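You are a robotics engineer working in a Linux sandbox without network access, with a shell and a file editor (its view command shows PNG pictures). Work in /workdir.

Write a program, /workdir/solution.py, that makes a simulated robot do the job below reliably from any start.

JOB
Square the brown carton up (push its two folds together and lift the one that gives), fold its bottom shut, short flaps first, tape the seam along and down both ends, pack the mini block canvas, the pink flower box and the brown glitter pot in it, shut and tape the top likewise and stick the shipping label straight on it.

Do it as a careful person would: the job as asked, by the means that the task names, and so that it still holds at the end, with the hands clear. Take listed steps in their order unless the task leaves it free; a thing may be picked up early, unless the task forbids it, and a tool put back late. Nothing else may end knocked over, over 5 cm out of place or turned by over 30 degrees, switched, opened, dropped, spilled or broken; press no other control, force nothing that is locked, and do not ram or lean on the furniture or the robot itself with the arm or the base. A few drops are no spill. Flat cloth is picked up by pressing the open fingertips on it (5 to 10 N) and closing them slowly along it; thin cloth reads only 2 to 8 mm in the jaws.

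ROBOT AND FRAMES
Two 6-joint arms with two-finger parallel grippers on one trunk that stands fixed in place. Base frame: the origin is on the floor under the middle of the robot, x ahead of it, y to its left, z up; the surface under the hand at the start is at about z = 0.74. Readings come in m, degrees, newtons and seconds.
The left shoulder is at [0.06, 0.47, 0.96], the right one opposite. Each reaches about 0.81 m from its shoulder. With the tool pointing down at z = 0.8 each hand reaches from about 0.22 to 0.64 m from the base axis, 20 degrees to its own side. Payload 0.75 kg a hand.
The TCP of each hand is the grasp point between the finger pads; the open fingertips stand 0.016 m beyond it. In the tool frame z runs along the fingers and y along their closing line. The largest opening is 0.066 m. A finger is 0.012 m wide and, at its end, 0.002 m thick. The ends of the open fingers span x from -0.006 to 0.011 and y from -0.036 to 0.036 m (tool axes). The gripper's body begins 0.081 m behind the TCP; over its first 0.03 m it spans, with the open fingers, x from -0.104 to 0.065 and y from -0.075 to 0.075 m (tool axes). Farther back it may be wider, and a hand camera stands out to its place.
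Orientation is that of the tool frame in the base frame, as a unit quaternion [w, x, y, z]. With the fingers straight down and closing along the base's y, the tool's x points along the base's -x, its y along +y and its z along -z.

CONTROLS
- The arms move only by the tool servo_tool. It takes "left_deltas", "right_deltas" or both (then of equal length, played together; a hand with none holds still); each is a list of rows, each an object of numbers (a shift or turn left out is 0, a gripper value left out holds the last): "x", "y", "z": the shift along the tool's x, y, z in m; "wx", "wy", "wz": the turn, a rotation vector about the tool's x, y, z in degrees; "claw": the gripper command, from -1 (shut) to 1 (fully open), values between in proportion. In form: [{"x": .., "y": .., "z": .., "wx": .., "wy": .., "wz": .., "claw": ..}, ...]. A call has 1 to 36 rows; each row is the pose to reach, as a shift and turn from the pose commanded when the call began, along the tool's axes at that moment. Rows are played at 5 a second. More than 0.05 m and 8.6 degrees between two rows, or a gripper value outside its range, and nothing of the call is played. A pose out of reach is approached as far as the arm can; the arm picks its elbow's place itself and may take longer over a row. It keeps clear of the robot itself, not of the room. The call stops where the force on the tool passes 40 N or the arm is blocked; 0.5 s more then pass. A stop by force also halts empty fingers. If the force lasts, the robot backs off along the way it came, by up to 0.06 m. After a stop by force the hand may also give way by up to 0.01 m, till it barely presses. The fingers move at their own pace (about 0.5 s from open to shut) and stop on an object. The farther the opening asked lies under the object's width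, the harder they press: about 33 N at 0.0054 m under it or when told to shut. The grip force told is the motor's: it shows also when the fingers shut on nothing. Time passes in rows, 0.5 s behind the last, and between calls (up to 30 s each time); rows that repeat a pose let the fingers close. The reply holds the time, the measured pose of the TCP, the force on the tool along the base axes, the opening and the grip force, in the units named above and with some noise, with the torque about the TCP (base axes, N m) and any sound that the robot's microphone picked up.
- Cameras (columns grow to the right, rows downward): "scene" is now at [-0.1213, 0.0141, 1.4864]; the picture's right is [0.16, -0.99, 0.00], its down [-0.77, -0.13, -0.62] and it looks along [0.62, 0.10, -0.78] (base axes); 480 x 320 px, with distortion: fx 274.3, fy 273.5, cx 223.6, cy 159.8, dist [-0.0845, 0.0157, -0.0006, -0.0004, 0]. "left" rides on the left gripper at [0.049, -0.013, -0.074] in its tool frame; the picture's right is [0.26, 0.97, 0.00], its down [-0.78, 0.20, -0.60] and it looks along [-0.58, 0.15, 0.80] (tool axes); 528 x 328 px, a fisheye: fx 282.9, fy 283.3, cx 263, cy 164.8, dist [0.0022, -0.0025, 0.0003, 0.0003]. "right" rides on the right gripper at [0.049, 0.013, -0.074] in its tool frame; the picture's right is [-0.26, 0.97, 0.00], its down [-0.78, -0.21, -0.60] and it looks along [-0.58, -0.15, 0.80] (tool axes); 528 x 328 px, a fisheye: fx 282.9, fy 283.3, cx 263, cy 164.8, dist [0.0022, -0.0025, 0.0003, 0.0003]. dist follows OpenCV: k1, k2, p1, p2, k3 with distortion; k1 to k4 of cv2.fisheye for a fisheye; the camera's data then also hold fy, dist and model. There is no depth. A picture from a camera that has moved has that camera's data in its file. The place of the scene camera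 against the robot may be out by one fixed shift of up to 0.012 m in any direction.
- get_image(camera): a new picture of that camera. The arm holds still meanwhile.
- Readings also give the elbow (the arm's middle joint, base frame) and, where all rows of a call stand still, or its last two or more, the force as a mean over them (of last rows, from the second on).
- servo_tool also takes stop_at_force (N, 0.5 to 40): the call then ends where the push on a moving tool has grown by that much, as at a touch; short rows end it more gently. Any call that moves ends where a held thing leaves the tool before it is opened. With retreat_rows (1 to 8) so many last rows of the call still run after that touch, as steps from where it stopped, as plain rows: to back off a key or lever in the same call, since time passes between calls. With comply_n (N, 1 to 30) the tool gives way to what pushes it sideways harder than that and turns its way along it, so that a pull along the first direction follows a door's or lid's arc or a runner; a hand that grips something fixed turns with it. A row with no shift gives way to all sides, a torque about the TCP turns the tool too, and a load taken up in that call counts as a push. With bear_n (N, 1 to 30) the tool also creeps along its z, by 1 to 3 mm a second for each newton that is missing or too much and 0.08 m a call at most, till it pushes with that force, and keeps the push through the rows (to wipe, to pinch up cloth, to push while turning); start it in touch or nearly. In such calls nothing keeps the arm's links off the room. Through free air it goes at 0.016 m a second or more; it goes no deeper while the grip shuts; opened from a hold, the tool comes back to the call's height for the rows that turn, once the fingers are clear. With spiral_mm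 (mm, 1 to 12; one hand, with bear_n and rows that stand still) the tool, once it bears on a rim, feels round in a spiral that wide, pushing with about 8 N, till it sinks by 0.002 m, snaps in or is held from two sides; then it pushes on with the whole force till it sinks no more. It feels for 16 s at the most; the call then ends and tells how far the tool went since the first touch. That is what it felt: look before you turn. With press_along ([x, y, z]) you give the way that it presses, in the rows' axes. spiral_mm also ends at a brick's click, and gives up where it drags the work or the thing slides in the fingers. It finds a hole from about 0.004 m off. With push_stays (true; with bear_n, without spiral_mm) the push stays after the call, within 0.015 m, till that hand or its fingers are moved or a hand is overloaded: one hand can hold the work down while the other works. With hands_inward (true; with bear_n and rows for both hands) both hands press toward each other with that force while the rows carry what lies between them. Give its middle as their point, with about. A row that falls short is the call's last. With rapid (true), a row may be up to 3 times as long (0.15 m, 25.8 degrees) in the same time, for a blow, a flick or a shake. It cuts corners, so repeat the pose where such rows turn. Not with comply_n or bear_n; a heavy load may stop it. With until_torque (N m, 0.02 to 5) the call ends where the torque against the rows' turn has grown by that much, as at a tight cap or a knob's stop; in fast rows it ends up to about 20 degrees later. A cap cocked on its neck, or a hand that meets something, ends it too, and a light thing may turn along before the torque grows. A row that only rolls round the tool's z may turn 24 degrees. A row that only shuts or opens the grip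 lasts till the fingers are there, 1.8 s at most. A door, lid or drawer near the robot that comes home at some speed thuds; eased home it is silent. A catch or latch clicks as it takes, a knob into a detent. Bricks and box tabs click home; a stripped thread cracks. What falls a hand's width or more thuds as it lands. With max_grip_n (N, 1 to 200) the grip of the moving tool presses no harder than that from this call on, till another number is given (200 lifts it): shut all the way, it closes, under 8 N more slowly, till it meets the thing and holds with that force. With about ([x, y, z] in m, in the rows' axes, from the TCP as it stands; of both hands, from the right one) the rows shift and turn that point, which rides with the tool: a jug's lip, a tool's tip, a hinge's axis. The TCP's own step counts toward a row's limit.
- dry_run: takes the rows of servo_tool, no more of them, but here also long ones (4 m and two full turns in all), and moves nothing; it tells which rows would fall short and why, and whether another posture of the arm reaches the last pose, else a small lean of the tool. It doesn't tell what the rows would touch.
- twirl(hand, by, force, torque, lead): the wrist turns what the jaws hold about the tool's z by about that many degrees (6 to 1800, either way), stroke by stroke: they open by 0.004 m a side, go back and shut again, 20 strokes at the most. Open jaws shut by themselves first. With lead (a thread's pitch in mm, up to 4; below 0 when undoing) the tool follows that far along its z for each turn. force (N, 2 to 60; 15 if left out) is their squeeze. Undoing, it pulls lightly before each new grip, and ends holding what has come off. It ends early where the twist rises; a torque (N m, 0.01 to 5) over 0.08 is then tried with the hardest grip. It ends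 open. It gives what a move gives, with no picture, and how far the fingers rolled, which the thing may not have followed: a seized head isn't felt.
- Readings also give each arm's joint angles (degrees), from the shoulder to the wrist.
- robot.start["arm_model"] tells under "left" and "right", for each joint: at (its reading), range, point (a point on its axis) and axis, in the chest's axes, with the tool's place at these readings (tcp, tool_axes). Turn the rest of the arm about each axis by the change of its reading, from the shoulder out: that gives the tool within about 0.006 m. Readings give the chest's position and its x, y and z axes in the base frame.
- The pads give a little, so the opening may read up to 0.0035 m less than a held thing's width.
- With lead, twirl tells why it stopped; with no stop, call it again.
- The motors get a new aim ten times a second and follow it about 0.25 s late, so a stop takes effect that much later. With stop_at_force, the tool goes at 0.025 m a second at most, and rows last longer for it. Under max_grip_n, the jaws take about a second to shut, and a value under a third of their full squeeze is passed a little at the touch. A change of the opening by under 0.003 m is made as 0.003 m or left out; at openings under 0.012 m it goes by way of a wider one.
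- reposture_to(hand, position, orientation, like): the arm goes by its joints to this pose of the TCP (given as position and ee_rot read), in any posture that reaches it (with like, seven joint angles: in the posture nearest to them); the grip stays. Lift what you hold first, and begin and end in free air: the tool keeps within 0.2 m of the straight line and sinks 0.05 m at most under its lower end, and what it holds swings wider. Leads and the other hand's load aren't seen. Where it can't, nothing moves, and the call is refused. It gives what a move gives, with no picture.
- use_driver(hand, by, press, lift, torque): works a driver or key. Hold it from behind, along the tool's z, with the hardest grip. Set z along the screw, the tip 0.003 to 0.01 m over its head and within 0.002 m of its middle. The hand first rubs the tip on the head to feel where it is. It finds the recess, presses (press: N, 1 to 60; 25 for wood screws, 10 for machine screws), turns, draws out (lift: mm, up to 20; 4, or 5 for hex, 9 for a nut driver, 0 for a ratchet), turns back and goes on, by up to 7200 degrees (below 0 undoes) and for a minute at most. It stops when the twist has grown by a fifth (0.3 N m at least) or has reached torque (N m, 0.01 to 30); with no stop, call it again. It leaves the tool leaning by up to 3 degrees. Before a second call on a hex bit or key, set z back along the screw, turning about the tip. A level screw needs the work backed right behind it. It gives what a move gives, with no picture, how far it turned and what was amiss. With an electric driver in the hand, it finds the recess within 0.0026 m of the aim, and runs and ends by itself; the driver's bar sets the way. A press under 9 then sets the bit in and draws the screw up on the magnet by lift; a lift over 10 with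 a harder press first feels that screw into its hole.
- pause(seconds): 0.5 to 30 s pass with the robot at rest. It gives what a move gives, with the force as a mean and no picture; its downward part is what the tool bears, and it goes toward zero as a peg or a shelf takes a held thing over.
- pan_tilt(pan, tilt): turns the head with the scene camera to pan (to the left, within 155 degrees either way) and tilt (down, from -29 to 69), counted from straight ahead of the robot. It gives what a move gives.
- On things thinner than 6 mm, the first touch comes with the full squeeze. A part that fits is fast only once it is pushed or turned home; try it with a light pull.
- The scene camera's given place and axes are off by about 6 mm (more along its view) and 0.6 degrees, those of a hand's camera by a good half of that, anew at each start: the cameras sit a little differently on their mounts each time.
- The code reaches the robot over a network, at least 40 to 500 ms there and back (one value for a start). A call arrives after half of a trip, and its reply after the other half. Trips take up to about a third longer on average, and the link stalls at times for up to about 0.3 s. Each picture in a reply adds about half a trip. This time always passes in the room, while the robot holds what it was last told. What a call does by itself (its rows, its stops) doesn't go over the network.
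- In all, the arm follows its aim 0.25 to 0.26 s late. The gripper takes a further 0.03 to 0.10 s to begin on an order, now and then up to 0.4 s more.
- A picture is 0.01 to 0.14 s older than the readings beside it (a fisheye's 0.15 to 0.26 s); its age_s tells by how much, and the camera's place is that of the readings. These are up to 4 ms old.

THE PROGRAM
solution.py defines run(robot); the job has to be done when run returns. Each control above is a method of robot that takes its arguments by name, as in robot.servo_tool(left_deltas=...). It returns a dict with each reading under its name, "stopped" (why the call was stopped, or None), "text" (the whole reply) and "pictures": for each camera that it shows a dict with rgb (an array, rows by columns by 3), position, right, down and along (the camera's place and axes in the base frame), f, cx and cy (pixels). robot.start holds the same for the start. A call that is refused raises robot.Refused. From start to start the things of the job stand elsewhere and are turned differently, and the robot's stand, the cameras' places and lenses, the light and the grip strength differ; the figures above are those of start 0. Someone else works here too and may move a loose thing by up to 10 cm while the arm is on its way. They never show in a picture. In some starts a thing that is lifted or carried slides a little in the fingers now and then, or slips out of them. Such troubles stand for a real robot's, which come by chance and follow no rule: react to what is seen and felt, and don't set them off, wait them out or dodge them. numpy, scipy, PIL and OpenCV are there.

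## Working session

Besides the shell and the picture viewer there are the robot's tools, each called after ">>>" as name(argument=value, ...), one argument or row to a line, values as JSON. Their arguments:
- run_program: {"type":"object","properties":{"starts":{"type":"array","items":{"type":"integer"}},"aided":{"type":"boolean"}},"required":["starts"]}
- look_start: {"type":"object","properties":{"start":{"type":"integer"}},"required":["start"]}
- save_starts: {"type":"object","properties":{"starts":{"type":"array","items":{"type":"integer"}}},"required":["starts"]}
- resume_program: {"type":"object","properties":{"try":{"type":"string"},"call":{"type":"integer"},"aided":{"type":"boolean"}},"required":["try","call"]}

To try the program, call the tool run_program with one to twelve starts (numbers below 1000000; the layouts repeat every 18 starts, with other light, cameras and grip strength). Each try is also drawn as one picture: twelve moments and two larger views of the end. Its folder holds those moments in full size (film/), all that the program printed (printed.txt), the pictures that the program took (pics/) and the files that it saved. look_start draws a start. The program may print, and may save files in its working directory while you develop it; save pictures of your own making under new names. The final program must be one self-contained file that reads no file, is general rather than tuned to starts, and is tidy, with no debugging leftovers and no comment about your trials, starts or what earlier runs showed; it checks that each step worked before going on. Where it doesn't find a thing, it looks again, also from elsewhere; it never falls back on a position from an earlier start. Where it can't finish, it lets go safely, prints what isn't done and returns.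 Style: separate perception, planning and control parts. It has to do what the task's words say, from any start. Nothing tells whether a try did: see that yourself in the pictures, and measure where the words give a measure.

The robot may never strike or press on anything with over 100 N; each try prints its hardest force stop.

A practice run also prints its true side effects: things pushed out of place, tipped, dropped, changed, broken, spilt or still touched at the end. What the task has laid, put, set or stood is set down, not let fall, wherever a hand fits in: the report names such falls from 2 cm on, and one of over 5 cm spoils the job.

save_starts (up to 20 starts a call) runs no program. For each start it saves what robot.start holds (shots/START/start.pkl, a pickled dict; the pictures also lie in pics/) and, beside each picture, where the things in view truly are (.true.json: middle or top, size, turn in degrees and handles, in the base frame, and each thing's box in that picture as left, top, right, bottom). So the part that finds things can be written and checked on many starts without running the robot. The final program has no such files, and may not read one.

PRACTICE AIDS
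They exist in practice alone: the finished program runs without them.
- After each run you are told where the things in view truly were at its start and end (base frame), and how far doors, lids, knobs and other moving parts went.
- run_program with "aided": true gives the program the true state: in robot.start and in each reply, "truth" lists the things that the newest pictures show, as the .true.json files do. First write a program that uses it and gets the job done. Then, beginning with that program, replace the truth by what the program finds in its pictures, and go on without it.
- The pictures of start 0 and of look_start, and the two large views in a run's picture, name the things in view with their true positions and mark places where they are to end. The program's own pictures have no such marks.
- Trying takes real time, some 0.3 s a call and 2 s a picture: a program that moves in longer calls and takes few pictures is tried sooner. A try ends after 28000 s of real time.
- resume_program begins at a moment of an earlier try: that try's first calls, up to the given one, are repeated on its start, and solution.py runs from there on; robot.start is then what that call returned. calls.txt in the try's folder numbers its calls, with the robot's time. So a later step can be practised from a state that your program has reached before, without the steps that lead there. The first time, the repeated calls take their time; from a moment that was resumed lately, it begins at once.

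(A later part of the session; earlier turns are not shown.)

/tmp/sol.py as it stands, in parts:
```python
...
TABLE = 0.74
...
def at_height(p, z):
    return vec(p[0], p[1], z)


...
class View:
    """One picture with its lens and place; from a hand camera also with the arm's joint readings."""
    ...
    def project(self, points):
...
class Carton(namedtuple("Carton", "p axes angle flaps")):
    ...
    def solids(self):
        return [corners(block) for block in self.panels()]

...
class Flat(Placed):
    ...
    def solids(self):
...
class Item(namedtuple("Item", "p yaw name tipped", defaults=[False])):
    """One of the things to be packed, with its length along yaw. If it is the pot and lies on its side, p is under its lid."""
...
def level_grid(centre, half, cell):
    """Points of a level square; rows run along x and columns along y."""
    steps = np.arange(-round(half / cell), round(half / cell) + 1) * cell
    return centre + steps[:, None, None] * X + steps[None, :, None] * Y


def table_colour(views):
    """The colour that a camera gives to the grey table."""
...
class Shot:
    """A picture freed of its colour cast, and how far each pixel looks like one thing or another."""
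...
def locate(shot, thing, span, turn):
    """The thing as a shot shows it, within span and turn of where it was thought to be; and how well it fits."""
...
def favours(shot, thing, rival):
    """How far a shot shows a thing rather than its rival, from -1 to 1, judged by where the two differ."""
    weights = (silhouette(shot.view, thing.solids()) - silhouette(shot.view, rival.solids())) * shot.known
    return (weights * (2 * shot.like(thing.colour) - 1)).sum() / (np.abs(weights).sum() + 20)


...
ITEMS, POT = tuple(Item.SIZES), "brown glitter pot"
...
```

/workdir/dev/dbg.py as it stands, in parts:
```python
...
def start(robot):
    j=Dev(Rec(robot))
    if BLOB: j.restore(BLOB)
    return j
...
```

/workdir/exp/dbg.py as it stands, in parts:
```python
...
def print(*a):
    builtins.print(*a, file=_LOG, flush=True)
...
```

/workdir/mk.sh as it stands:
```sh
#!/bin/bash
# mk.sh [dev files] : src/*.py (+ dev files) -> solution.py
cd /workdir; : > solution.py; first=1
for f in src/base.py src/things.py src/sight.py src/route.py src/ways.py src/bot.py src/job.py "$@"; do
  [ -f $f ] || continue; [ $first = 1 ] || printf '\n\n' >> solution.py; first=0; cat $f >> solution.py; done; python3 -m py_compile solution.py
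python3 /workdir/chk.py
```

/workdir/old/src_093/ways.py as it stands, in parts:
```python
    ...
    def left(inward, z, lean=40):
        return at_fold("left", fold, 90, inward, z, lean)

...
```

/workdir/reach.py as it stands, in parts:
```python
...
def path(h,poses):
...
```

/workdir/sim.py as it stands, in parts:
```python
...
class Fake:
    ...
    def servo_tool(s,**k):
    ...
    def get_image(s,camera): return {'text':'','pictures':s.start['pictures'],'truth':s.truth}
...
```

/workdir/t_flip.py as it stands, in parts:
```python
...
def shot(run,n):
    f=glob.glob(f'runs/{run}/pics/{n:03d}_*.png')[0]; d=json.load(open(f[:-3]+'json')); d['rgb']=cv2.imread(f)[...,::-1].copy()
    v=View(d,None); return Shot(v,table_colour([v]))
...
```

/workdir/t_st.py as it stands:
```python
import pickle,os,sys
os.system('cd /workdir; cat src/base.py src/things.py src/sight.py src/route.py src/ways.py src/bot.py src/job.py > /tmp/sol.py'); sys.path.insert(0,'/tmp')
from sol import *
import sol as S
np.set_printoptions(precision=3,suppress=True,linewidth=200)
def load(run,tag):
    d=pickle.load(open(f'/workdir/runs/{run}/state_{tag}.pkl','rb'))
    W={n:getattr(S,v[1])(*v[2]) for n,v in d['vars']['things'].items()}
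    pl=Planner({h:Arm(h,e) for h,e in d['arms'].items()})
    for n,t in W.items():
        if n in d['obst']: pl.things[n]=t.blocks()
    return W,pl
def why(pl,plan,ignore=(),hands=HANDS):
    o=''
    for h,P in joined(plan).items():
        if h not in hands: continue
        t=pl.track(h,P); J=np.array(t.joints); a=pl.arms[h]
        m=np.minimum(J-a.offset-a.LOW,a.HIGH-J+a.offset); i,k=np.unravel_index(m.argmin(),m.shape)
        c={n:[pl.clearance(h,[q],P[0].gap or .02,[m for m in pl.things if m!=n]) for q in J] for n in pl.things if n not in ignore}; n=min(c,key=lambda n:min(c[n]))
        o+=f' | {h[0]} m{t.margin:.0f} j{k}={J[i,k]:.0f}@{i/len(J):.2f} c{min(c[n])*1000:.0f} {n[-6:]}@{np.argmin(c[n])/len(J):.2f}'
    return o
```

>>> resume_program(
  try="148_start238",
  call=78,
  aided=true,
)

```text
start 238: the program crashed; ended at 129 s after 1 calls; force stops 0; side effects: none; picture: runs/150_start238/film.png
truly, at the start (base frame, m): mini block canvas middle [0.368, -0.006, 0.757], turned -172.0 degrees; brown carton inside top [0.435, -0.19, 0.823], turned -90.0 degrees; pink flower box middle [0.5, 0.171, 0.757], turned -3.0 degrees; brown glitter pot middle [0.449, -0.041, 0.76], turned 13.0 degrees; shipping label middle [0.595, 0.075, 0.815], turned -90.0 degrees; brown carton front bottom flap middle [0.389, -0.19, 0.742], turned to 0.0 degrees (shut 90.0, open 0.0); brown carton left bottom flap middle [0.393, -0.16, 0.748], turned to 0.0 degrees (shut 90.0, open 0.0); brown carton back bottom flap middle [0.389, -0.35, 0.751], turned to 0.0 degrees (shut 90.0, open 0.0); brown carton left wall middle [0.485, -0.16, 0.748], turned to 2.0 degrees (shut 90.0, open 0.0); brown carton back wall middle [0.485, -0.35, 0.751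], turned to 178.0 degrees (shut 90.0, open 0.0); brown carton left top flap middle [0.577, -0.16, 0.748], turned to 0.0 degrees (shut 90.0, open 0.0); brown carton front top flap middle [0.581, -0.19, 0.742], turned to 0.0 degrees (shut 90.0, open 0.0); brown carton back top flap middle [0.581, -0.35, 0.751], turned to 0.0 degrees (shut 90.0, open 0.0); label feeder middle [0.621, 0.075, 0.777], turned -90.0 degrees; carton leaflet middle [0.809, -0.27, 0.873], turned -90.0 degrees
truly, at the end (base frame, m): brown carton middle [0.485, -0.19, 0.742], turned -90.0 degrees; mini block canvas middle [0.347, 0.194, 0.757], turned -151.0 degrees; brown carton inside top [0.435, -0.19, 0.823], turned -90.0 degrees; pink flower box middle [0.5, 0.171, 0.757], turned -3.0 degrees; brown glitter pot middle [0.499, -0.049, 0.765], turned 53.0 degrees; shipping label middle [0.595, 0.075, 0.815], turned -90.0 degrees; brown carton left wall middle [0.485, -0.16, 0.748], turned to 2.0 degrees (shut 90.0, open 0.0); brown carton left bottom flap middle [0.393, -0.16, 0.748], turned to 0.0 degrees (shut 90.0, open 0.0); brown carton left top flap middle [0.577, -0.16, 0.748], turned to 0.0 degrees (shut 90.0, open 0.0); label feeder middle [0.621, 0.075, 0.777], turned -90.0 degrees; brown carton front bottom flap middle [0.389, -0.19, 0.742], turned to 0.0 degrees (shut 90.0, open 0.0); brown carton front top flap middle [0.581, -0.19, 0.742], turned to 0.0 degrees (shut 90.0, open 0.0); brown carton back bottom flap middle [0.389, -0.35, 0.751], turned to 0.0 degrees (shut 90.0, open 0.0); brown carton back wall middle [0.485, -0.35, 0.751], turned to 178.0 degrees (shut 90.0, open 0.0); brown carton back top flap middle [0.581, -0.35, 0.751], turned to 0.0 degrees (shut 90.0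, open 0.0); red tape gun middle [0.514, -0.611, 0.769], turned 10.0 degrees
truly, parts that move: brown carton front bottom flap turns from 90 (shut) to 0 (open) degrees: 0 at the start, 0 to 0 on the way, 0 at the end; brown carton left bottom flap turns from 90 (shut) to 0 (open) degrees: 0 at the start, 0 to 0 on the way, 0 at the end; brown carton back bottom flap turns from 90 (shut) to 0 (open) degrees: 0 at the start, 0 to 0 on the way, 0 at the end; brown carton left wall turns from 90 (shut) to 0 (open) degrees: 2 at the start, 2 to 2 on the way, 2 at the end; brown carton back wall turns from 90 (shut) to 0 (open) degrees: 178 at the start, 178 to 178 on the way, 178 at the end; brown carton left top flap turns from 90 (shut) to 0 (open) degrees: 0 at the start, 0 to 0 on the way, 0 at the end; brown carton front top flap turns from 90 (shut) to 0 (open) degrees: 0 at the start, 0 to 0 on the way, 0 at the end; brown carton back top flap turns from 90 (shut) to 0 (open) degrees: 0 at the start, 0 to 0 on the way, 0 at the end
Traceback (most recent call last):
  File "solution.py", line 5, in run
    show('at')
    ~~~~^^^^^^
  File "solution.py", line 4, in show
    print(tag,r['left_position'],r['left_finger_gap'],[(t['centre'],t.get('size')) for t in r['truth'] if 'pot' in t['name']])
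              ~^^^^^^^^^^^^^^^^^
KeyError: 'left_position'
```

```bash
cd /workdir && cat > solution.py <<'E'
def run(robot):
    r=robot.get_image(camera='left'); robot.get_image(camera='scene')
    print(robot.start['left_position'],robot.start['left_ee_rot'],robot.start['left_joint angles'],[(t['centre'],t.get('size')) for t in r['truth'] if 'pot' in t['name']])
E
```

```text
(no output)
```

>>> resume_program(
  try="148_start238",
  call=77,
  aided=true,
)

```text
start 238: the program ran to its end; ended at 128 s after 2 calls; force stops 0; side effects: none; picture: runs/151_start238/film.png
truly, at the start (base frame, m): mini block canvas middle [0.368, -0.006, 0.757], turned -172.0 degrees; brown carton inside top [0.435, -0.19, 0.823], turned -90.0 degrees; pink flower box middle [0.5, 0.171, 0.757], turned -3.0 degrees; brown glitter pot middle [0.449, -0.041, 0.76], turned 13.0 degrees; shipping label middle [0.595, 0.075, 0.815], turned -90.0 degrees; brown carton front bottom flap middle [0.389, -0.19, 0.742], turned to 0.0 degrees (shut 90.0, open 0.0); brown carton left bottom flap middle [0.393, -0.16, 0.748], turned to 0.0 degrees (shut 90.0, open 0.0); brown carton back bottom flap middle [0.389, -0.35, 0.751], turned to 0.0 degrees (shut 90.0, open 0.0); brown carton left wall middle [0.485, -0.16, 0.748], turned to 2.0 degrees (shut 90.0, open 0.0); brown carton back wall middle [0.485, -0.35, 0.751], turned to 178.0 degrees (shut 90.0, open 0.0); brown carton left top flap middle [0.577, -0.16, 0.748], turned to 0.0 degrees (shut 90.0, open 0.0); brown carton front top flap middle [0.581, -0.19, 0.742], turned to 0.0 degrees (shut 90.0, open 0.0); brown carton back top flap middle [0.581, -0.35, 0.751], turned to 0.0 degrees (shut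 90.0, open 0.0); label feeder middle [0.621, 0.075, 0.777], turned -90.0 degrees; carton leaflet middle [0.809, -0.27, 0.873], turned -90.0 degrees
truly, at the end (base frame, m): brown carton middle [0.485, -0.19, 0.742], turned -90.0 degrees; mini block canvas middle [0.347, 0.194, 0.757], turned -151.0 degrees; brown carton inside top [0.435, -0.19, 0.823], turned -90.0 degrees; pink flower box middle [0.5, 0.171, 0.757], turned -3.0 degrees; brown glitter pot middle [0.499, -0.049, 0.765], turned 53.0 degrees; shipping label middle [0.595, 0.075, 0.815], turned -90.0 degrees; brown carton left wall middle [0.485, -0.16, 0.748], turned to 2.0 degrees (shut 90.0, open 0.0); brown carton left bottom flap middle [0.393, -0.16, 0.748], turned to 0.0 degrees (shut 90.0, open 0.0); brown carton left top flap middle [0.577, -0.16, 0.748], turned to 0.0 degrees (shut 90.0, open 0.0); label feeder middle [0.621, 0.075, 0.777], turned -90.0 degrees; brown carton front bottom flap middle [0.389, -0.19, 0.742], turned to 0.0 degrees (shut 90.0, open 0.0); brown carton front top flap middle [0.581, -0.19, 0.742], turned to 0.0 degrees (shut 90.0, open 0.0); brown carton back bottom flap middle [0.389, -0.35, 0.751], turned to 0.0 degrees (shut 90.0, open 0.0); brown carton back wall middle [0.485, -0.35, 0.751], turned to 178.0 degrees (shut 90.0, open 0.0); brown carton back top flap middle [0.581, -0.35, 0.751], turned to 0.0 degrees (shut 90.0, open 0.0); red tape gun middle [0.514, -0.611, 0.769], turned 10.0 degrees
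truly, parts that move: brown carton front bottom flap turns from 90 (shut) to 0 (open) degrees: 0 at the start, 0 to 0 on the way, 0 at the end; brown carton left bottom flap turns from 90 (shut) to 0 (open) degrees: 0 at the start, 0 to 0 on the way, 0 at the end; brown carton back bottom flap turns from 90 (shut) to 0 (open) degrees: 0 at the start, 0 to 0 on the way, 0 at the end; brown carton left wall turns from 90 (shut) to 0 (open) degrees: 2 at the start, 2 to 2 on the way, 2 at the end; brown carton back wall turns from 90 (shut) to 0 (open) degrees: 178 at the start, 178 to 178 on the way, 178 at the end; brown carton left top flap turns from 90 (shut) to 0 (open) degrees: 0 at the start, 0 to 0 on the way, 0 at the end; brown carton front top flap turns from 90 (shut) to 0 (open) degrees: 0 at the start, 0 to 0 on the way, 0 at the end; brown carton back top flap turns from 90 (shut) to 0 (open) degrees: 0 at the start, 0 to 0 on the way, 0 at the end
[0.4862, -0.0309, 0.8145] [0.268, 0.428, 0.846, -0.173] [47.4, 50.5, 0.0, 65.4, 15.7, 28.6, -17.8] [([0.499, -0.049, 0.765], [0.052, 0.052, 0.04])]
```

```bash
cd /workdir && ls runs/150_start238/pics runs/151_start238/pics | grep png; python3 - <<'E'
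import cv2,glob,numpy as np
f=[sorted(glob.glob('/workdir/runs/151_start238/pics/*left.png'))[-1],sorted(glob.glob('/workdir/runs/150_start238/pics/*left.png'))[-1]]
cv2.imwrite('/workdir/v/a.png',np.hstack([cv2.imread(x) for x in f]))
E
```

```text
099_left.png
098_left.png
099_scene.png
```

View /workdir/v/a.png

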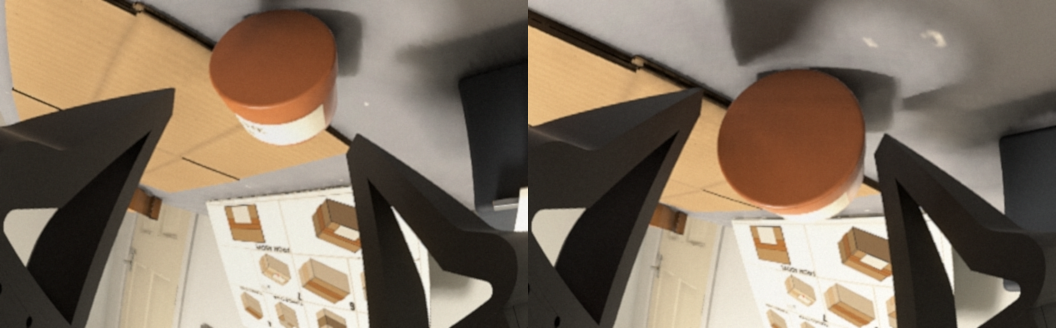

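```bash
cd /workdir && cat > solution.py <<'E'
def run(robot):
    print(robot.start['left_position'],robot.start['left_ee_rot'])
    def show(tag):
        r=robot.get_image(camera='left')
        print(tag,[t['centre'] for t in r['truth'] if 'pot' in t['name']])
    show('at')
    for c in (0.7,0.55,0.3):
        r=robot.servo_tool(left_deltas=[{'claw':c}]*3,max_grip_n=20); show((c,r['left_finger_gap']))
E
```

```text
(no output)
```

>>> resume_program(
  try="148_start238",
  call=69,
  aided=true,
)

```text
start 238: the program ran to its end; ended at 117 s after 7 calls; force stops 0; side effects: order paste is still touched; picture: runs/152_start238/film.png
truly, at the start (base frame, m): mini block canvas middle [0.368, -0.006, 0.757], turned -172.0 degrees; brown carton inside top [0.435, -0.19, 0.823], turned -90.0 degrees; pink flower box middle [0.5, 0.171, 0.757], turned -3.0 degrees; brown glitter pot middle [0.449, -0.041, 0.76], turned 13.0 degrees; shipping label middle [0.595, 0.075, 0.815], turned -90.0 degrees; brown carton front bottom flap middle [0.389, -0.19, 0.742], turned to 0.0 degrees (shut 90.0, open 0.0); brown carton left bottom flap middle [0.393, -0.16, 0.748], turned to 0.0 degrees (shut 90.0, open 0.0); brown carton back bottom flap middle [0.389, -0.35, 0.751], turned to 0.0 degrees (shut 90.0, open 0.0); brown carton left wall middle [0.485, -0.16, 0.748], turned to 2.0 degrees (shut 90.0, open 0.0); brown carton back wall middle [0.485, -0.35, 0.751], turned to 178.0 degrees (shut 90.0, open 0.0); brown carton left top flap middle [0.577, -0.16, 0.748], turned to 0.0 degrees (shut 90.0, open 0.0); brown carton front top flap middle [0.581, -0.19, 0.742], turned to 0.0 degrees (shut 90.0, open 0.0); brown carton back top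 flap middle [0.581, -0.35, 0.751], turned to 0.0 degrees (shut 90.0, open 0.0); label feeder middle [0.621, 0.075, 0.777], turned -90.0 degrees; carton leaflet middle [0.809, -0.27, 0.873], turned -90.0 degrees
truly, at the end (base frame, m): brown carton middle [0.485, -0.19, 0.742], turned -90.0 degrees; mini block canvas middle [0.347, 0.194, 0.757], turned -151.0 degrees; brown carton inside top [0.435, -0.19, 0.823], turned -90.0 degrees; pink flower box middle [0.5, 0.171, 0.757], turned -3.0 degrees; brown glitter pot middle [0.503, -0.045, 0.763], turned 15.0 degrees; shipping label middle [0.595, 0.075, 0.815], turned -90.0 degrees; brown carton left wall middle [0.485, -0.16, 0.748], turned to 2.0 degrees (shut 90.0, open 0.0); brown carton left bottom flap middle [0.393, -0.16, 0.748], turned to 0.0 degrees (shut 90.0, open 0.0); brown carton front bottom flap middle [0.389, -0.19, 0.742], turned to 0.0 degrees (shut 90.0, open 0.0); brown carton left top flap middle [0.577, -0.16, 0.748], turned to 0.0 degrees (shut 90.0, open 0.0); brown carton front top flap middle [0.581, -0.19, 0.742], turned to 0.0 degrees (shut 90.0, open 0.0); label feeder middle [0.621, 0.075, 0.777], turned -90.0 degrees; brown carton back wall middle [0.485, -0.35, 0.751], turned to 178.0 degrees (shut 90.0, open 0.0); brown carton back bottom flap middle [0.389, -0.35, 0.751], turned to 0.0 degrees (shut 90.0, open 0.0); brown carton back top flap middle [0.581, -0.35, 0.751], turned to 0.0 degrees (shut 90.0, open 0.0); red tape gun middle [0.514, -0.611, 0.769], turned 10.0 degrees
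truly, parts that move: brown carton front bottom flap turns from 90 (shut) to 0 (open) degrees: 0 at the start, 0 to 0 on the way, 0 at the end; brown carton left bottom flap turns from 90 (shut) to 0 (open) degrees: 0 at the start, 0 to 0 on the way, 0 at the end; brown carton back bottom flap turns from 90 (shut) to 0 (open) degrees: 0 at the start, 0 to 0 on the way, 0 at the end; brown carton left wall turns from 90 (shut) to 0 (open) degrees: 2 at the start, 2 to 2 on the way, 2 at the end; brown carton back wall turns from 90 (shut) to 0 (open) degrees: 178 at the start, 178 to 178 on the way, 178 at the end; brown carton left top flap turns from 90 (shut) to 0 (open) degrees: 0 at the start, 0 to 0 on the way, 0 at the end; brown carton front top flap turns from 90 (shut) to 0 (open) degrees: 0 at the start, 0 to 0 on the way, 0 at the end; brown carton back top flap turns from 90 (shut) to 0 (open) degrees: 0 at the start, 0 to 0 on the way, 0 at the end
[0.4541, -0.0469, 0.7982] [0.186, 0.448, 0.865, -0.127]
at [[0.506, -0.041, 0.76]]
(0.7, 0.0564) [[0.506, -0.043, 0.76]]
(0.55, 0.0517) [[0.505, -0.043, 0.761]]
(0.3, 0.0428) [[0.503, -0.045, 0.763]]
```

```bash
cd /workdir && python3 - <<'E'
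import cv2,glob,numpy as np
f=sorted(glob.glob('/workdir/runs/152_start238/pics/*left.png'))[-4:]
g=[x for x in sorted(glob.glob('/workdir/runs/149_start238/pics/*left.png'))][-2:]
I=[cv2.imread(x) for x in f+g]
cv2.imwrite('/workdir/v/a.png',cv2.resize(np.vstack([np.hstack(I[:3]),np.hstack(I[3:])]),None,fx=.8,fy=.8))
E
```

```text
(no output)
```

View /workdir/v/a.png

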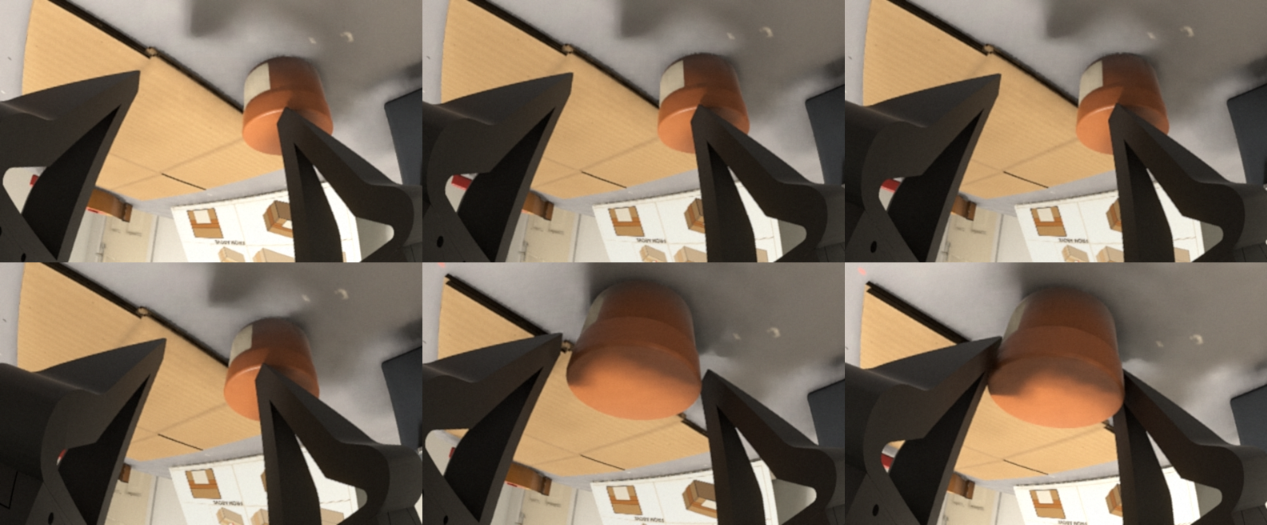

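```bash
cd /workdir && cat > solution.py <<'E'
def run(robot):
    r=robot.get_image(camera='left')
    print(robot.start['left_position'],[t['centre'] for t in r['truth'] if 'pot' in t['name']])
E
```

```text
(no output)
```

>>> resume_program(
  try="148_start238",
  call=68,
  aided=true,
)

```text
start 238: the program ran to its end; ended at 110 s after 1 calls; force stops 0; side effects: none; picture: runs/153_start238/film.png
truly, at the start (base frame, m): mini block canvas middle [0.368, -0.006, 0.757], turned -172.0 degrees; brown carton inside top [0.435, -0.19, 0.823], turned -90.0 degrees; pink flower box middle [0.5, 0.171, 0.757], turned -3.0 degrees; brown glitter pot middle [0.449, -0.041, 0.76], turned 13.0 degrees; shipping label middle [0.595, 0.075, 0.815], turned -90.0 degrees; brown carton front bottom flap middle [0.389, -0.19, 0.742], turned to 0.0 degrees (shut 90.0, open 0.0); brown carton left bottom flap middle [0.393, -0.16, 0.748], turned to 0.0 degrees (shut 90.0, open 0.0); brown carton back bottom flap middle [0.389, -0.35, 0.751], turned to 0.0 degrees (shut 90.0, open 0.0); brown carton left wall middle [0.485, -0.16, 0.748], turned to 2.0 degrees (shut 90.0, open 0.0); brown carton back wall middle [0.485, -0.35, 0.751], turned to 178.0 degrees (shut 90.0, open 0.0); brown carton left top flap middle [0.577, -0.16, 0.748], turned to 0.0 degrees (shut 90.0, open 0.0); brown carton front top flap middle [0.581, -0.19, 0.742], turned to 0.0 degrees (shut 90.0, open 0.0); brown carton back top flap middle [0.581, -0.35, 0.751], turned to 0.0 degrees (shut 90.0, open 0.0); label feeder middle [0.621, 0.075, 0.777], turned -90.0 degrees; carton leaflet middle [0.809, -0.27, 0.873], turned -90.0 degrees
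truly, at the end (base frame, m): brown carton middle [0.485, -0.19, 0.742], turned -90.0 degrees; mini block canvas middle [0.347, 0.194, 0.757], turned -151.0 degrees; brown carton inside top [0.435, -0.19, 0.823], turned -90.0 degrees; pink flower box middle [0.5, 0.171, 0.757], turned -3.0 degrees; brown glitter pot middle [0.501, -0.036, 0.76], turned 13.0 degrees; shipping label middle [0.595, 0.075, 0.815], turned -90.0 degrees; brown carton left wall middle [0.485, -0.16, 0.748], turned to 2.0 degrees (shut 90.0, open 0.0); brown carton left bottom flap middle [0.393, -0.16, 0.748], turned to 0.0 degrees (shut 90.0, open 0.0); brown carton front bottom flap middle [0.389, -0.19, 0.742], turned to 0.0 degrees (shut 90.0, open 0.0); brown carton left top flap middle [0.577, -0.16, 0.748], turned to 0.0 degrees (shut 90.0, open 0.0); brown carton front top flap middle [0.581, -0.19, 0.742], turned to 0.0 degrees (shut 90.0, open 0.0); label feeder middle [0.621, 0.075, 0.777], turned -90.0 degrees; brown carton back bottom flap middle [0.389, -0.35, 0.751], turned to 0.0 degrees (shut 90.0, open 0.0); brown carton back wall middle [0.485, -0.35, 0.751], turned to 178.0 degrees (shut 90.0, open 0.0); brown carton back top flap middle [0.581, -0.35, 0.751], turned to 0.0 degrees (shut 90.0, open 0.0); red tape gun middle [0.514, -0.611, 0.769], turned 10.0 degrees
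truly, parts that move: brown carton front bottom flap turns from 90 (shut) to 0 (open) degrees: 0 at the start, 0 to 0 on the way, 0 at the end; brown carton left bottom flap turns from 90 (shut) to 0 (open) degrees: 0 at the start, 0 to 0 on the way, 0 at the end; brown carton back bottom flap turns from 90 (shut) to 0 (open) degrees: 0 at the start, 0 to 0 on the way, 0 at the end; brown carton left wall turns from 90 (shut) to 0 (open) degrees: 2 at the start, 2 to 2 on the way, 2 at the end; brown carton back wall turns from 90 (shut) to 0 (open) degrees: 178 at the start, 178 to 178 on the way, 178 at the end; brown carton left top flap turns from 90 (shut) to 0 (open) degrees: 0 at the start, 0 to 0 on the way, 0 at the end; brown carton front top flap turns from 90 (shut) to 0 (open) degrees: 0 at the start, 0 to 0 on the way, 0 at the end; brown carton back top flap turns from 90 (shut) to 0 (open) degrees: 0 at the start, 0 to 0 on the way, 0 at the end
[0.4489, -0.042, 0.8146] [[0.501, -0.036, 0.76]]
```

```bash
cd /workdir && cp $(ls runs/153_start238/pics/*left.png | tail -1) v/a.png; ./mk.sh
```

```text
(no output)
```

View /workdir/v/a.png

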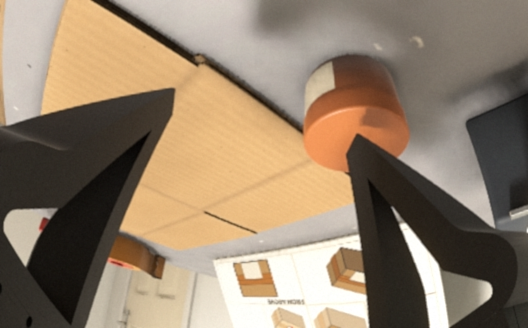

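```bash
cd /workdir && sed -n '/def grip_gun/,/def look_at_gun/p;/def fetch_gun/,/^$/p' src/job.py | head -90; grep -n "    def " src/job.py | sed -n 25,80p | awk '{print $3}' | cut -d'(' -f1 | tr '\n' ' '; grep -v -E "servo_tool$|get_image$" runs/148_start242/calls.txt | head; cat runs/148_start242/printed.txt
```

```text
    def fetch_gun(self, old):
        """Brings the gun from where it has fallen to where it can be taken; returns whether there is a way to try that."""
        value, how = self.planner.best(swing_options(self.planner, old), lambda *how: swinging(old, *how), (GUN, "table"))
        if value < -0.5:
            return False
        self.approach(swinging(old, *how))
        gun = self.spot(GUN, self.shot("right"), 0.035, 12)
        if gun:
            plan = swinging(gun.nudged(gun.R[:, 0] * ((old.p - gun.p) @ gun.R[:, 0])), *how)
            self.follow(plan[1:3], loosely=True)
            self.bot.grip("right", 0.0, 4)
            with contextlib.suppress(Trouble):
                if self.bot.gap("right") > 0.01:
                    self.follow(plan[3:], loosely=True, despite=STRAINING)
                    self.note(GUN, how[0])
            self.release("right", 0.1)
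        self.park("right")
        return True

drag_carton take_item holds release put_item_back move_item how_for square open_up feel_table shift_carton turn_over turn_up straighten short_flaps note_short_flap push_short_flap fold_short_flaps fold_long_flaps hold_shut carry_gun look_at_gun has_gun fetch_gun take_gun lower_gun lay_gun withdraw_gun put_gun_back roll gun_at roller steer roll_up start_strip pried roll_along follow_up roll_down lay_tape cut_tape is_taped tape is_packed free_item pack how_for grip_label take_label stick_label steps shutting 1 1.3 s pan_tilt
The job is done.
```

```bash
cd /workdir && cat > t_238.py <<'E'
from t_st import *
import json,glob,time
def view(run,n):
    f=glob.glob(f'runs/{run}/pics/{n:03d}_*.png')[0]; d=json.load(open(f[:-3]+'json')); d['rgb']=cv2.imread(f)[...,::-1].copy()
    return View(d,None),f
run='148_start238'
tabs={'left':table_colour([view(run,n)[0] for n in (33,36,38,42,44,47,49,52)]),'right':table_colour([view(run,n)[0] for n in (9,12,16,18,21,23,26,28)])}
ims=[]
ns=[92,103,137,506,518,536,553,562,571,580,596]+[int(os.path.basename(f)[:3]) for f in sorted(glob.glob(f'runs/{run}/pics/[67]*_left.png'))][::2]
for n in ns[:18]:
    v,f=view(run,n); s=Shot(v,tabs['left' if 'left' in f else 'right']); uv=(266,85)
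    g=level_grid(at_height(v.p,TABLE+.033),.3,.002).reshape(-1,3); p=g[np.linalg.norm(v.project(g)-uv,axis=1).argmin()]
    pot=Item(at_height(p,TABLE),0,POT)
    up,ly=(locate(s,pot._replace(tipped=t),.035,90) for t in (False,True))
    K=2
    im=cv2.resize(v.rgb[...,::-1].copy(),None,fx=K,fy=K,interpolation=cv2.INTER_CUBIC)
    for so in ly[0].solids(): cv2.polylines(im,[cv2.convexHull(((v.project(so)+.5)*K).astype(np.int32))],1,(0,255,0),1)
    im=im[uv[1]*K-120:uv[1]*K+120,uv[0]*K-120:uv[0]*K+120].copy()
    cv2.putText(im,f'{n} y{ly[0].yaw:.0f} f{favours(s,ly[0],up[0]):.2f}',(2,14),0,.5,(0,255,255),1); ims.append(im)
ims+=[ims[0]*0]*(18-len(ims))
cv2.imwrite('v/a.png',np.vstack([np.hstack(ims[k:k+6]) for k in (0,6,12)]))
E
python3 t_238.py
```

```text
(no output)
```

View /workdir/v/a.png

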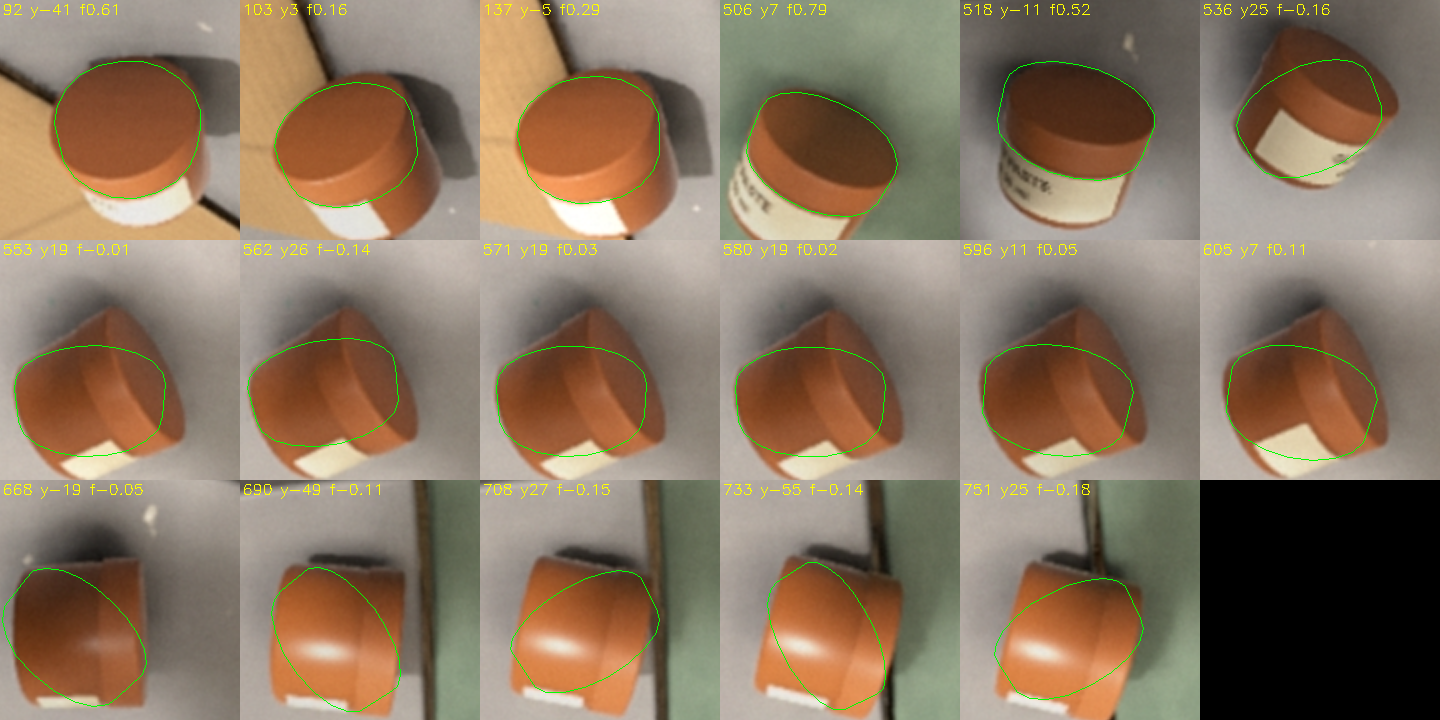

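```bash
cd /workdir; ls dev | tr '\n' ' '; ls t_*.py | tr '\n' ' '; grep -l TIPPED runs/*/log.txt | tr '\n' ' '; ls runs/*/rec.00 | cut -d/ -f2 | cut -d_ -f1 | uniq -c | tr '\n' ' '; sed -n '/def take_gun/,/^$/p' src/job.py; sed -n '/^def search/,/^def locate(/p;/^def favours/,/^$/p' src/sight.py
```

```text
_state.py _x.py collect.py dbg.py x.py x2.py x_all.py x_carry.py x_drop.py x_flip.py x_room.py t_238.py t_arms.py t_at.py t_c3.py t_c4.py t_c5.py t_c6.py t_cal.py t_cal2.py t_cal3.py t_cal4.py t_cal5.py t_can.py t_can2.py t_dim.py t_drag.py t_ex.py t_ex2.py t_ex3.py t_ex4.py t_ex5.py t_fin.py t_find.py t_fing.py t_fl.py t_flap.py t_flip.py t_free.py t_g.py t_g5.py t_g6.py t_gap.py t_gr.py t_gs.py t_gun.py t_gun2.py t_gun3.py t_gun4.py t_hh.py t_hug.py t_in.py t_lab.py t_lag.py t_lag2.py t_lead.py t_lead2.py t_lr.py t_lt.py t_lw.py t_m2.py t_map.py t_mask.py t_n.py t_off.py t_ov.py t_pc.py t_pick.py t_pk.py t_plan.py t_plan2.py t_plan3.py t_plan4.py t_plan5.py t_pry.py t_rec.py t_room.py t_room2.py t_rt.py t_rt2.py t_seam.py t_seam2.py t_seam3.py t_seat.py t_seat2.py t_seat3.py t_see.py t_see2.py t_see3.py t_sh.py t_sh2.py t_shot.py t_sl.py t_sq.py t_st.py t_sw.py t_sw2.py t_tail.py t_tilt.py t_tip.py t_tip2.py t_x.py t_x2.py runs/131_start58/log.txt runs/144_start3/log.txt runs/145_start12/log.txt runs/145_start224/log.txt runs/145_start232/log.txt runs/145_start6/log.txt runs/145_start9/log.txt runs/146_start224/log.txt runs/146_start232/log.txt runs/146_start6/log.txt runs/147_start6/log.txt runs/147_start9/log.txt       6 127       1 128       1 129       1 130       1 131      12 132       2 133       2 135       6 136       4 138       5 139       6 140       6 141       3 143       2 144       5 145       5 146       2 147       3 149     def take_gun(self):
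        for _ in range(6):
            old = self.find(GUN, turn=60)
            astray = self.gun_home and abs(wrap(old.yaw - self.gun_home.yaw)) > 30
            if old.tipped or astray and self.planner.worth(taking_gun(old), (GUN, "table")) < 0:
                if self.fetch_gun(old):
                    continue
                if old.tipped:
                    break
            self.approach(taking_gun(old))
            gun = self.spot(GUN, self.shot("right"), 0.035, 12)
            if gun and moved(old, gun) < 0.02:
                self.gun_home = self.gun_home or gun
                gun = gun.nudged(gun.R[:, 0] * ((old.p - gun.p) @ gun.R[:, 0] / 2 + 0.003))
                self.follow(taking_gun(gun)[1:], loosely=True)
                self.bot.shift("right", Z * np.clip((self.bot.now["right_ft_force"][2] - 8) / 2500, 0, 0.003))
                self.bot.grip("right", 0.0, 4)
                self.carry_gun(np.zeros(3))
                stopped = self.bot.shift("right", Z * 0.035, step=0.012, hold=1)
                self.look_at_gun()
                if not stopped and self.slip[0] < 0.009 and self.has_gun(self.shot("right")):
                    return
                self.lay_gun(gun)
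            self.park("right")
        raise Trouble("the right hand gets no hold of the tape gun")

def search(shot, thing, span, turns, ring=0.016):
    """The thing, shifted by up to span and turned by one of turns, where it fits best; and how well, at most 1."""
    view, best = shot.view, (thing, -1.0)
    centre = np.vstack(thing.solids()).mean(0)
    cell = 0.004 if span > 0.05 or thing.colour == "card" else 0.002

    def cast(solid):
        return view.p + (solid - view.p) * ((centre[2] - view.p[2]) / np.minimum(solid[:, 2:] - view.p[2], -0.02))

    shadows = [[cast(solid) - centre for solid in thing.nudged((0, 0, turn)).solids()] for turn in turns]
    n = math.ceil((min(0.6, max(np.abs(solid).max() for solids in shadows for solid in solids)) + ring) / cell)
    m = round(span / cell)
    signed = sample((2 * shot.like(thing.colour) - 1) * shot.known, view.project(level_grid(centre, (n + m) * cell, cell)), 0)
    kernel = cv2.getStructuringElement(cv2.MORPH_ELLIPSE, (2 * round(ring / cell) + 1,) * 2)
    for turn, solids in zip(turns, shadows):
        mask = np.zeros((2 * n + 1, 2 * n + 1), np.uint8)
        for solid in solids:
            cv2.fillConvexPoly(mask, cv2.convexHull(np.round((solid[:, 1::-1] / cell + n) * 16).astype(np.int32)), 1, shift=4)
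        around = cv2.dilate(mask, kernel) - mask
        template = (0.6 * mask / mask.sum() - 0.4 * around / max(1, around.sum())).astype(np.float32)
        _, score, _, (j, i) = cv2.minMaxLoc(cv2.matchTemplate(signed.astype(np.float32), template, cv2.TM_CCORR))
        if score > best[1]:
            best = thing.nudged(((i - m) * cell, (j - m) * cell, turn)), score
    return best


def locate(shot, thing, span, turn):
def favours(shot, thing, rival):
    """How far a shot shows a thing rather than its rival, from -1 to 1, judged by where the two differ."""
    weights = (silhouette(shot.view, thing.solids()) - silhouette(shot.view, rival.solids())) * shot.known
    return (weights * (2 * shot.like(thing.colour) - 1)).sum() / (np.abs(weights).sum() + 20)
```

```bash
cd /workdir
cat t_tip2.py; sed -n '/^def taking_gun/,/^def /p' src/ways.py; sed -n '/def free_item/,/^$/p;/def is_packed/,/^$/p' src/job.py; sed -n '/^def relays/,/^$/p;/^def stowing/,/^def /p' src/ways.py; sed -n '/^def moved/,/^$/p;/^def cylinder/,/^$/p' src/*.py; sed -n '/^def area_inside/,/^$/p' src/sight.py; grep -n "tipped" src/*.py | grep -v -i gun | cut -c1-170
```

```text
from t_tip import *
N='brown glitter pot'; ims=[]
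for run in sys.argv[1:]:
    for n,cam,sh,o,t in spots(run,N):
        if cam=="scene" or not t or t["centre"][2]<.7: continue
        old=Item(*o[4]); fits=[locate(sh,old._replace(tipped=tp),.035,90) for tp in (False,True)]
        print(n,t['centre'],[f's{sc:.2f} {g.p[:2]} y{g.yaw:.0f}' for g,sc in fits],f'fav {favours(sh,fits[1][0],fits[0][0]):.2f}')
        im=draw(sh,sh.view,fits[0][0].solids()); im=draw(sh,sh.view,fits[1][0].solids(),im,(0,255,0))
        lk=np.dstack([sh.like('orange')*255]*3).astype(np.uint8)
        ims.append(np.vstack([im[:200,140:400],lk[:200,140:400]]))
ims=ims[:5]; cv2.imwrite("v/a.png",np.hstack(ims)[...,::-1])
def taking_gun(gun):
    grasp = holding_gun(Gun.held(), gun)._replace(gap=0.053)
    look = before(grasp, 0.12)._replace(gap=OPEN)
    look = shifted(look, X * max(0.0, 0.29 - look.p[0]))  # any nearer, the arm would fold up against its shoulder
    return [leg(right=look), leg(right=shifted(grasp, Z * 0.045), hold=1), leg(right=grasp, step=0.012, hold=2)]


def rolling(carton, held, s, z, tilt, along=0.0, up=0.0, n=0.0, twist=0.0):
    def is_packed(self, name):
        """Whether the right hand's camera sees more of an item's colour in the carton than before."""
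        carton = self.find(CARTON)
        self.approach(over_opening(carton))
        shot = self.shot("right")
        self.park("right")
        shown = {item: area_inside(shot, carton, self.things[item].colour) for item in ITEMS}
        packed = shown[name] > self.shown.get(name, 0.0) + 0.0011
        if packed:
            self.shown = shown
        return packed

    def free_item(self, name):
        """If the left hand has no room at an item, moves its nearest neighbour away; and takes it off the carton's place."""
        item, things = self.find(name, turn=90), self.planner.things
        if self.planner.best(grasp_options(item), lambda *how: picking("left", item, *how), (name,))[0] < 0.1:
            neighbours = [other for other in (CARTON, *ITEMS) if other != name and other in things]
            nearest = min(neighbours, key=lambda other: nearness(item.blocks(), things[other]))
            if nearest == CARTON:
                self.shift_carton("top", away_from(item))
            else:
                self.move_item("left", nearest, OUT_OF_THE_WAY)
        if nearness(item.blocks(), WORK_ROOM) < 0:
            self.move_item("left", name, OUT_OF_THE_WAY)

def stowing(carton, item, aside=0.0):
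    """The right hand lowers an item between the standing flaps.

    The hand's rail only just fits between them, so the hand sways to bring first its lower end in and then the other one.
    """
    tilt, bed = BEDS[item.name]
    R, across = rot(carton.along, tilt) @ tool(carton.yaw, STOWING_LEAN), np.cross(carton.along, Z)
    rest = bed + (grasp_of(item, 0, 0).p - item.p)[2] * cos(tilt) + item.size[1] / 2 * sin(abs(tilt)) - LID
    first, second = (LEGS + 0.006 - 0.075 * (cos(tilt) + end * sin(abs(tilt))) for end in (-1, 1))

    def pose(z, sway=0.0):
        return Pose(carton.at(-0.004, 0.0875 * R[:, 2] @ across + sway * np.sign(tilt) + aside, z), R)

    return [leg(right=pose(LEGS + 0.06, 0.004), hold=2),
            leg(right=[pose(LEGS + 0.025, 0.004), pose(first + 0.012, -0.007), pose(first - 0.01, -0.007),
                       pose(second + 0.012, 0.009), pose(second - 0.01, 0.009)], step=0.007),
            leg(right=pose(rest + 0.012), step=0.01), leg(right=pose(rest), step=0.005, hold=2)]


def holding_gun(held, gun):
def relays(planner, item):
    """Places where the left hand can leave an item for the right one: their cost, point and yaw."""
    places = [(vec(x, y, TABLE), yaw) for x in (0.335, 0.31, 0.36) for y in (0.015, 0.03, 0.0) for yaw in (15, 0)]
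    worth = [planner.worth(picking("right", item._replace(p=p, yaw=yaw), 0, STOWING_LEAN), ITEMS) for p, yaw in places]
    return [(1 - value + k / 100, p, yaw) for k, (value, (p, yaw)) in enumerate(zip(worth, places)) if value > 0]

def cylinder(x, y, radius, low, high):
    return np.vstack([disc(vec(x, y, low), radius), disc(vec(x, y, high), radius)])

def moved(old, new):
    """By how much a thing's place has changed, with a degree counted as a millimetre."""
    return max(apart(old.p, new.p), abs(wrap(new.yaw - old.yaw)) / 1000)

def area_inside(shot, carton, colour):
    """How much of a level just above the open carton's floor shows a colour, in square metres."""
    cell = 0.002
    grid = np.array([[carton.at(s, n, 0.035 - LID) for n in np.arange(-0.075, 0.075, cell)] for s in np.arange(-0.1, 0.1, cell)])
    return sample(shot.like(colour) * shot.known, shot.view.project(grid), 0).sum() * cell ** 2

src/job.py:259:            if item and item.tipped == old.tipped and moved(old, item) < 0.02:
src/job.py:493:                if old.tipped:
src/sight.py:271:    if isinstance(thing, Item) and thing.tipped:
src/sight.py:277:    """Like locate, for the pot that may have tipped over."""
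src/sight.py:278:    upright, lying = (locate(shot, pot._replace(tipped=tipped), span, 90) for tipped in (False, True))
src/sight.py:298:    def fitted(yaw, tipped):
src/sight.py:300:        for size in (0.01, 0.006) * tipped:
src/sight.py:302:        return fit, min(resemblance(shot, fit) + 0.05, 1 if tipped else score)
src/sight.py:306:        fits += [fitted(yaw, tipped) for yaw in range(0, 360, 60) for tipped in (False, True)]
src/things.py:172:class Item(namedtuple("Item", "p yaw name tipped", defaults=[False])):
src/things.py:183:        return vec(0.0665, 0.0515, 0.0515) if self.tipped else vec(*self.SIZES[self.name])
src/things.py:187:        return self.colour == "orange" and not self.tipped
src/things.py:192:        return 20 if self.round or self.tipped else 8
src/things.py:204:        if self.tipped:
src/things.py:229:    def lying(cls, p, yaw, tipped=False):
src/things.py:230:        return cls(at_height(p, cls.LYING), rot(Z, yaw) @ rot(X, 180 * tipped))
src/things.py:233:    def tipped(self):
src/things.py:258:        if self.tipped:
src/ways.py:242:    yaw, z = item.yaw + turn, (0.031 if item.tipped else max(0.0265, item.size[2] - 0.004)) + 0.003 * ramp(abs(tilt), 8, 16)
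```

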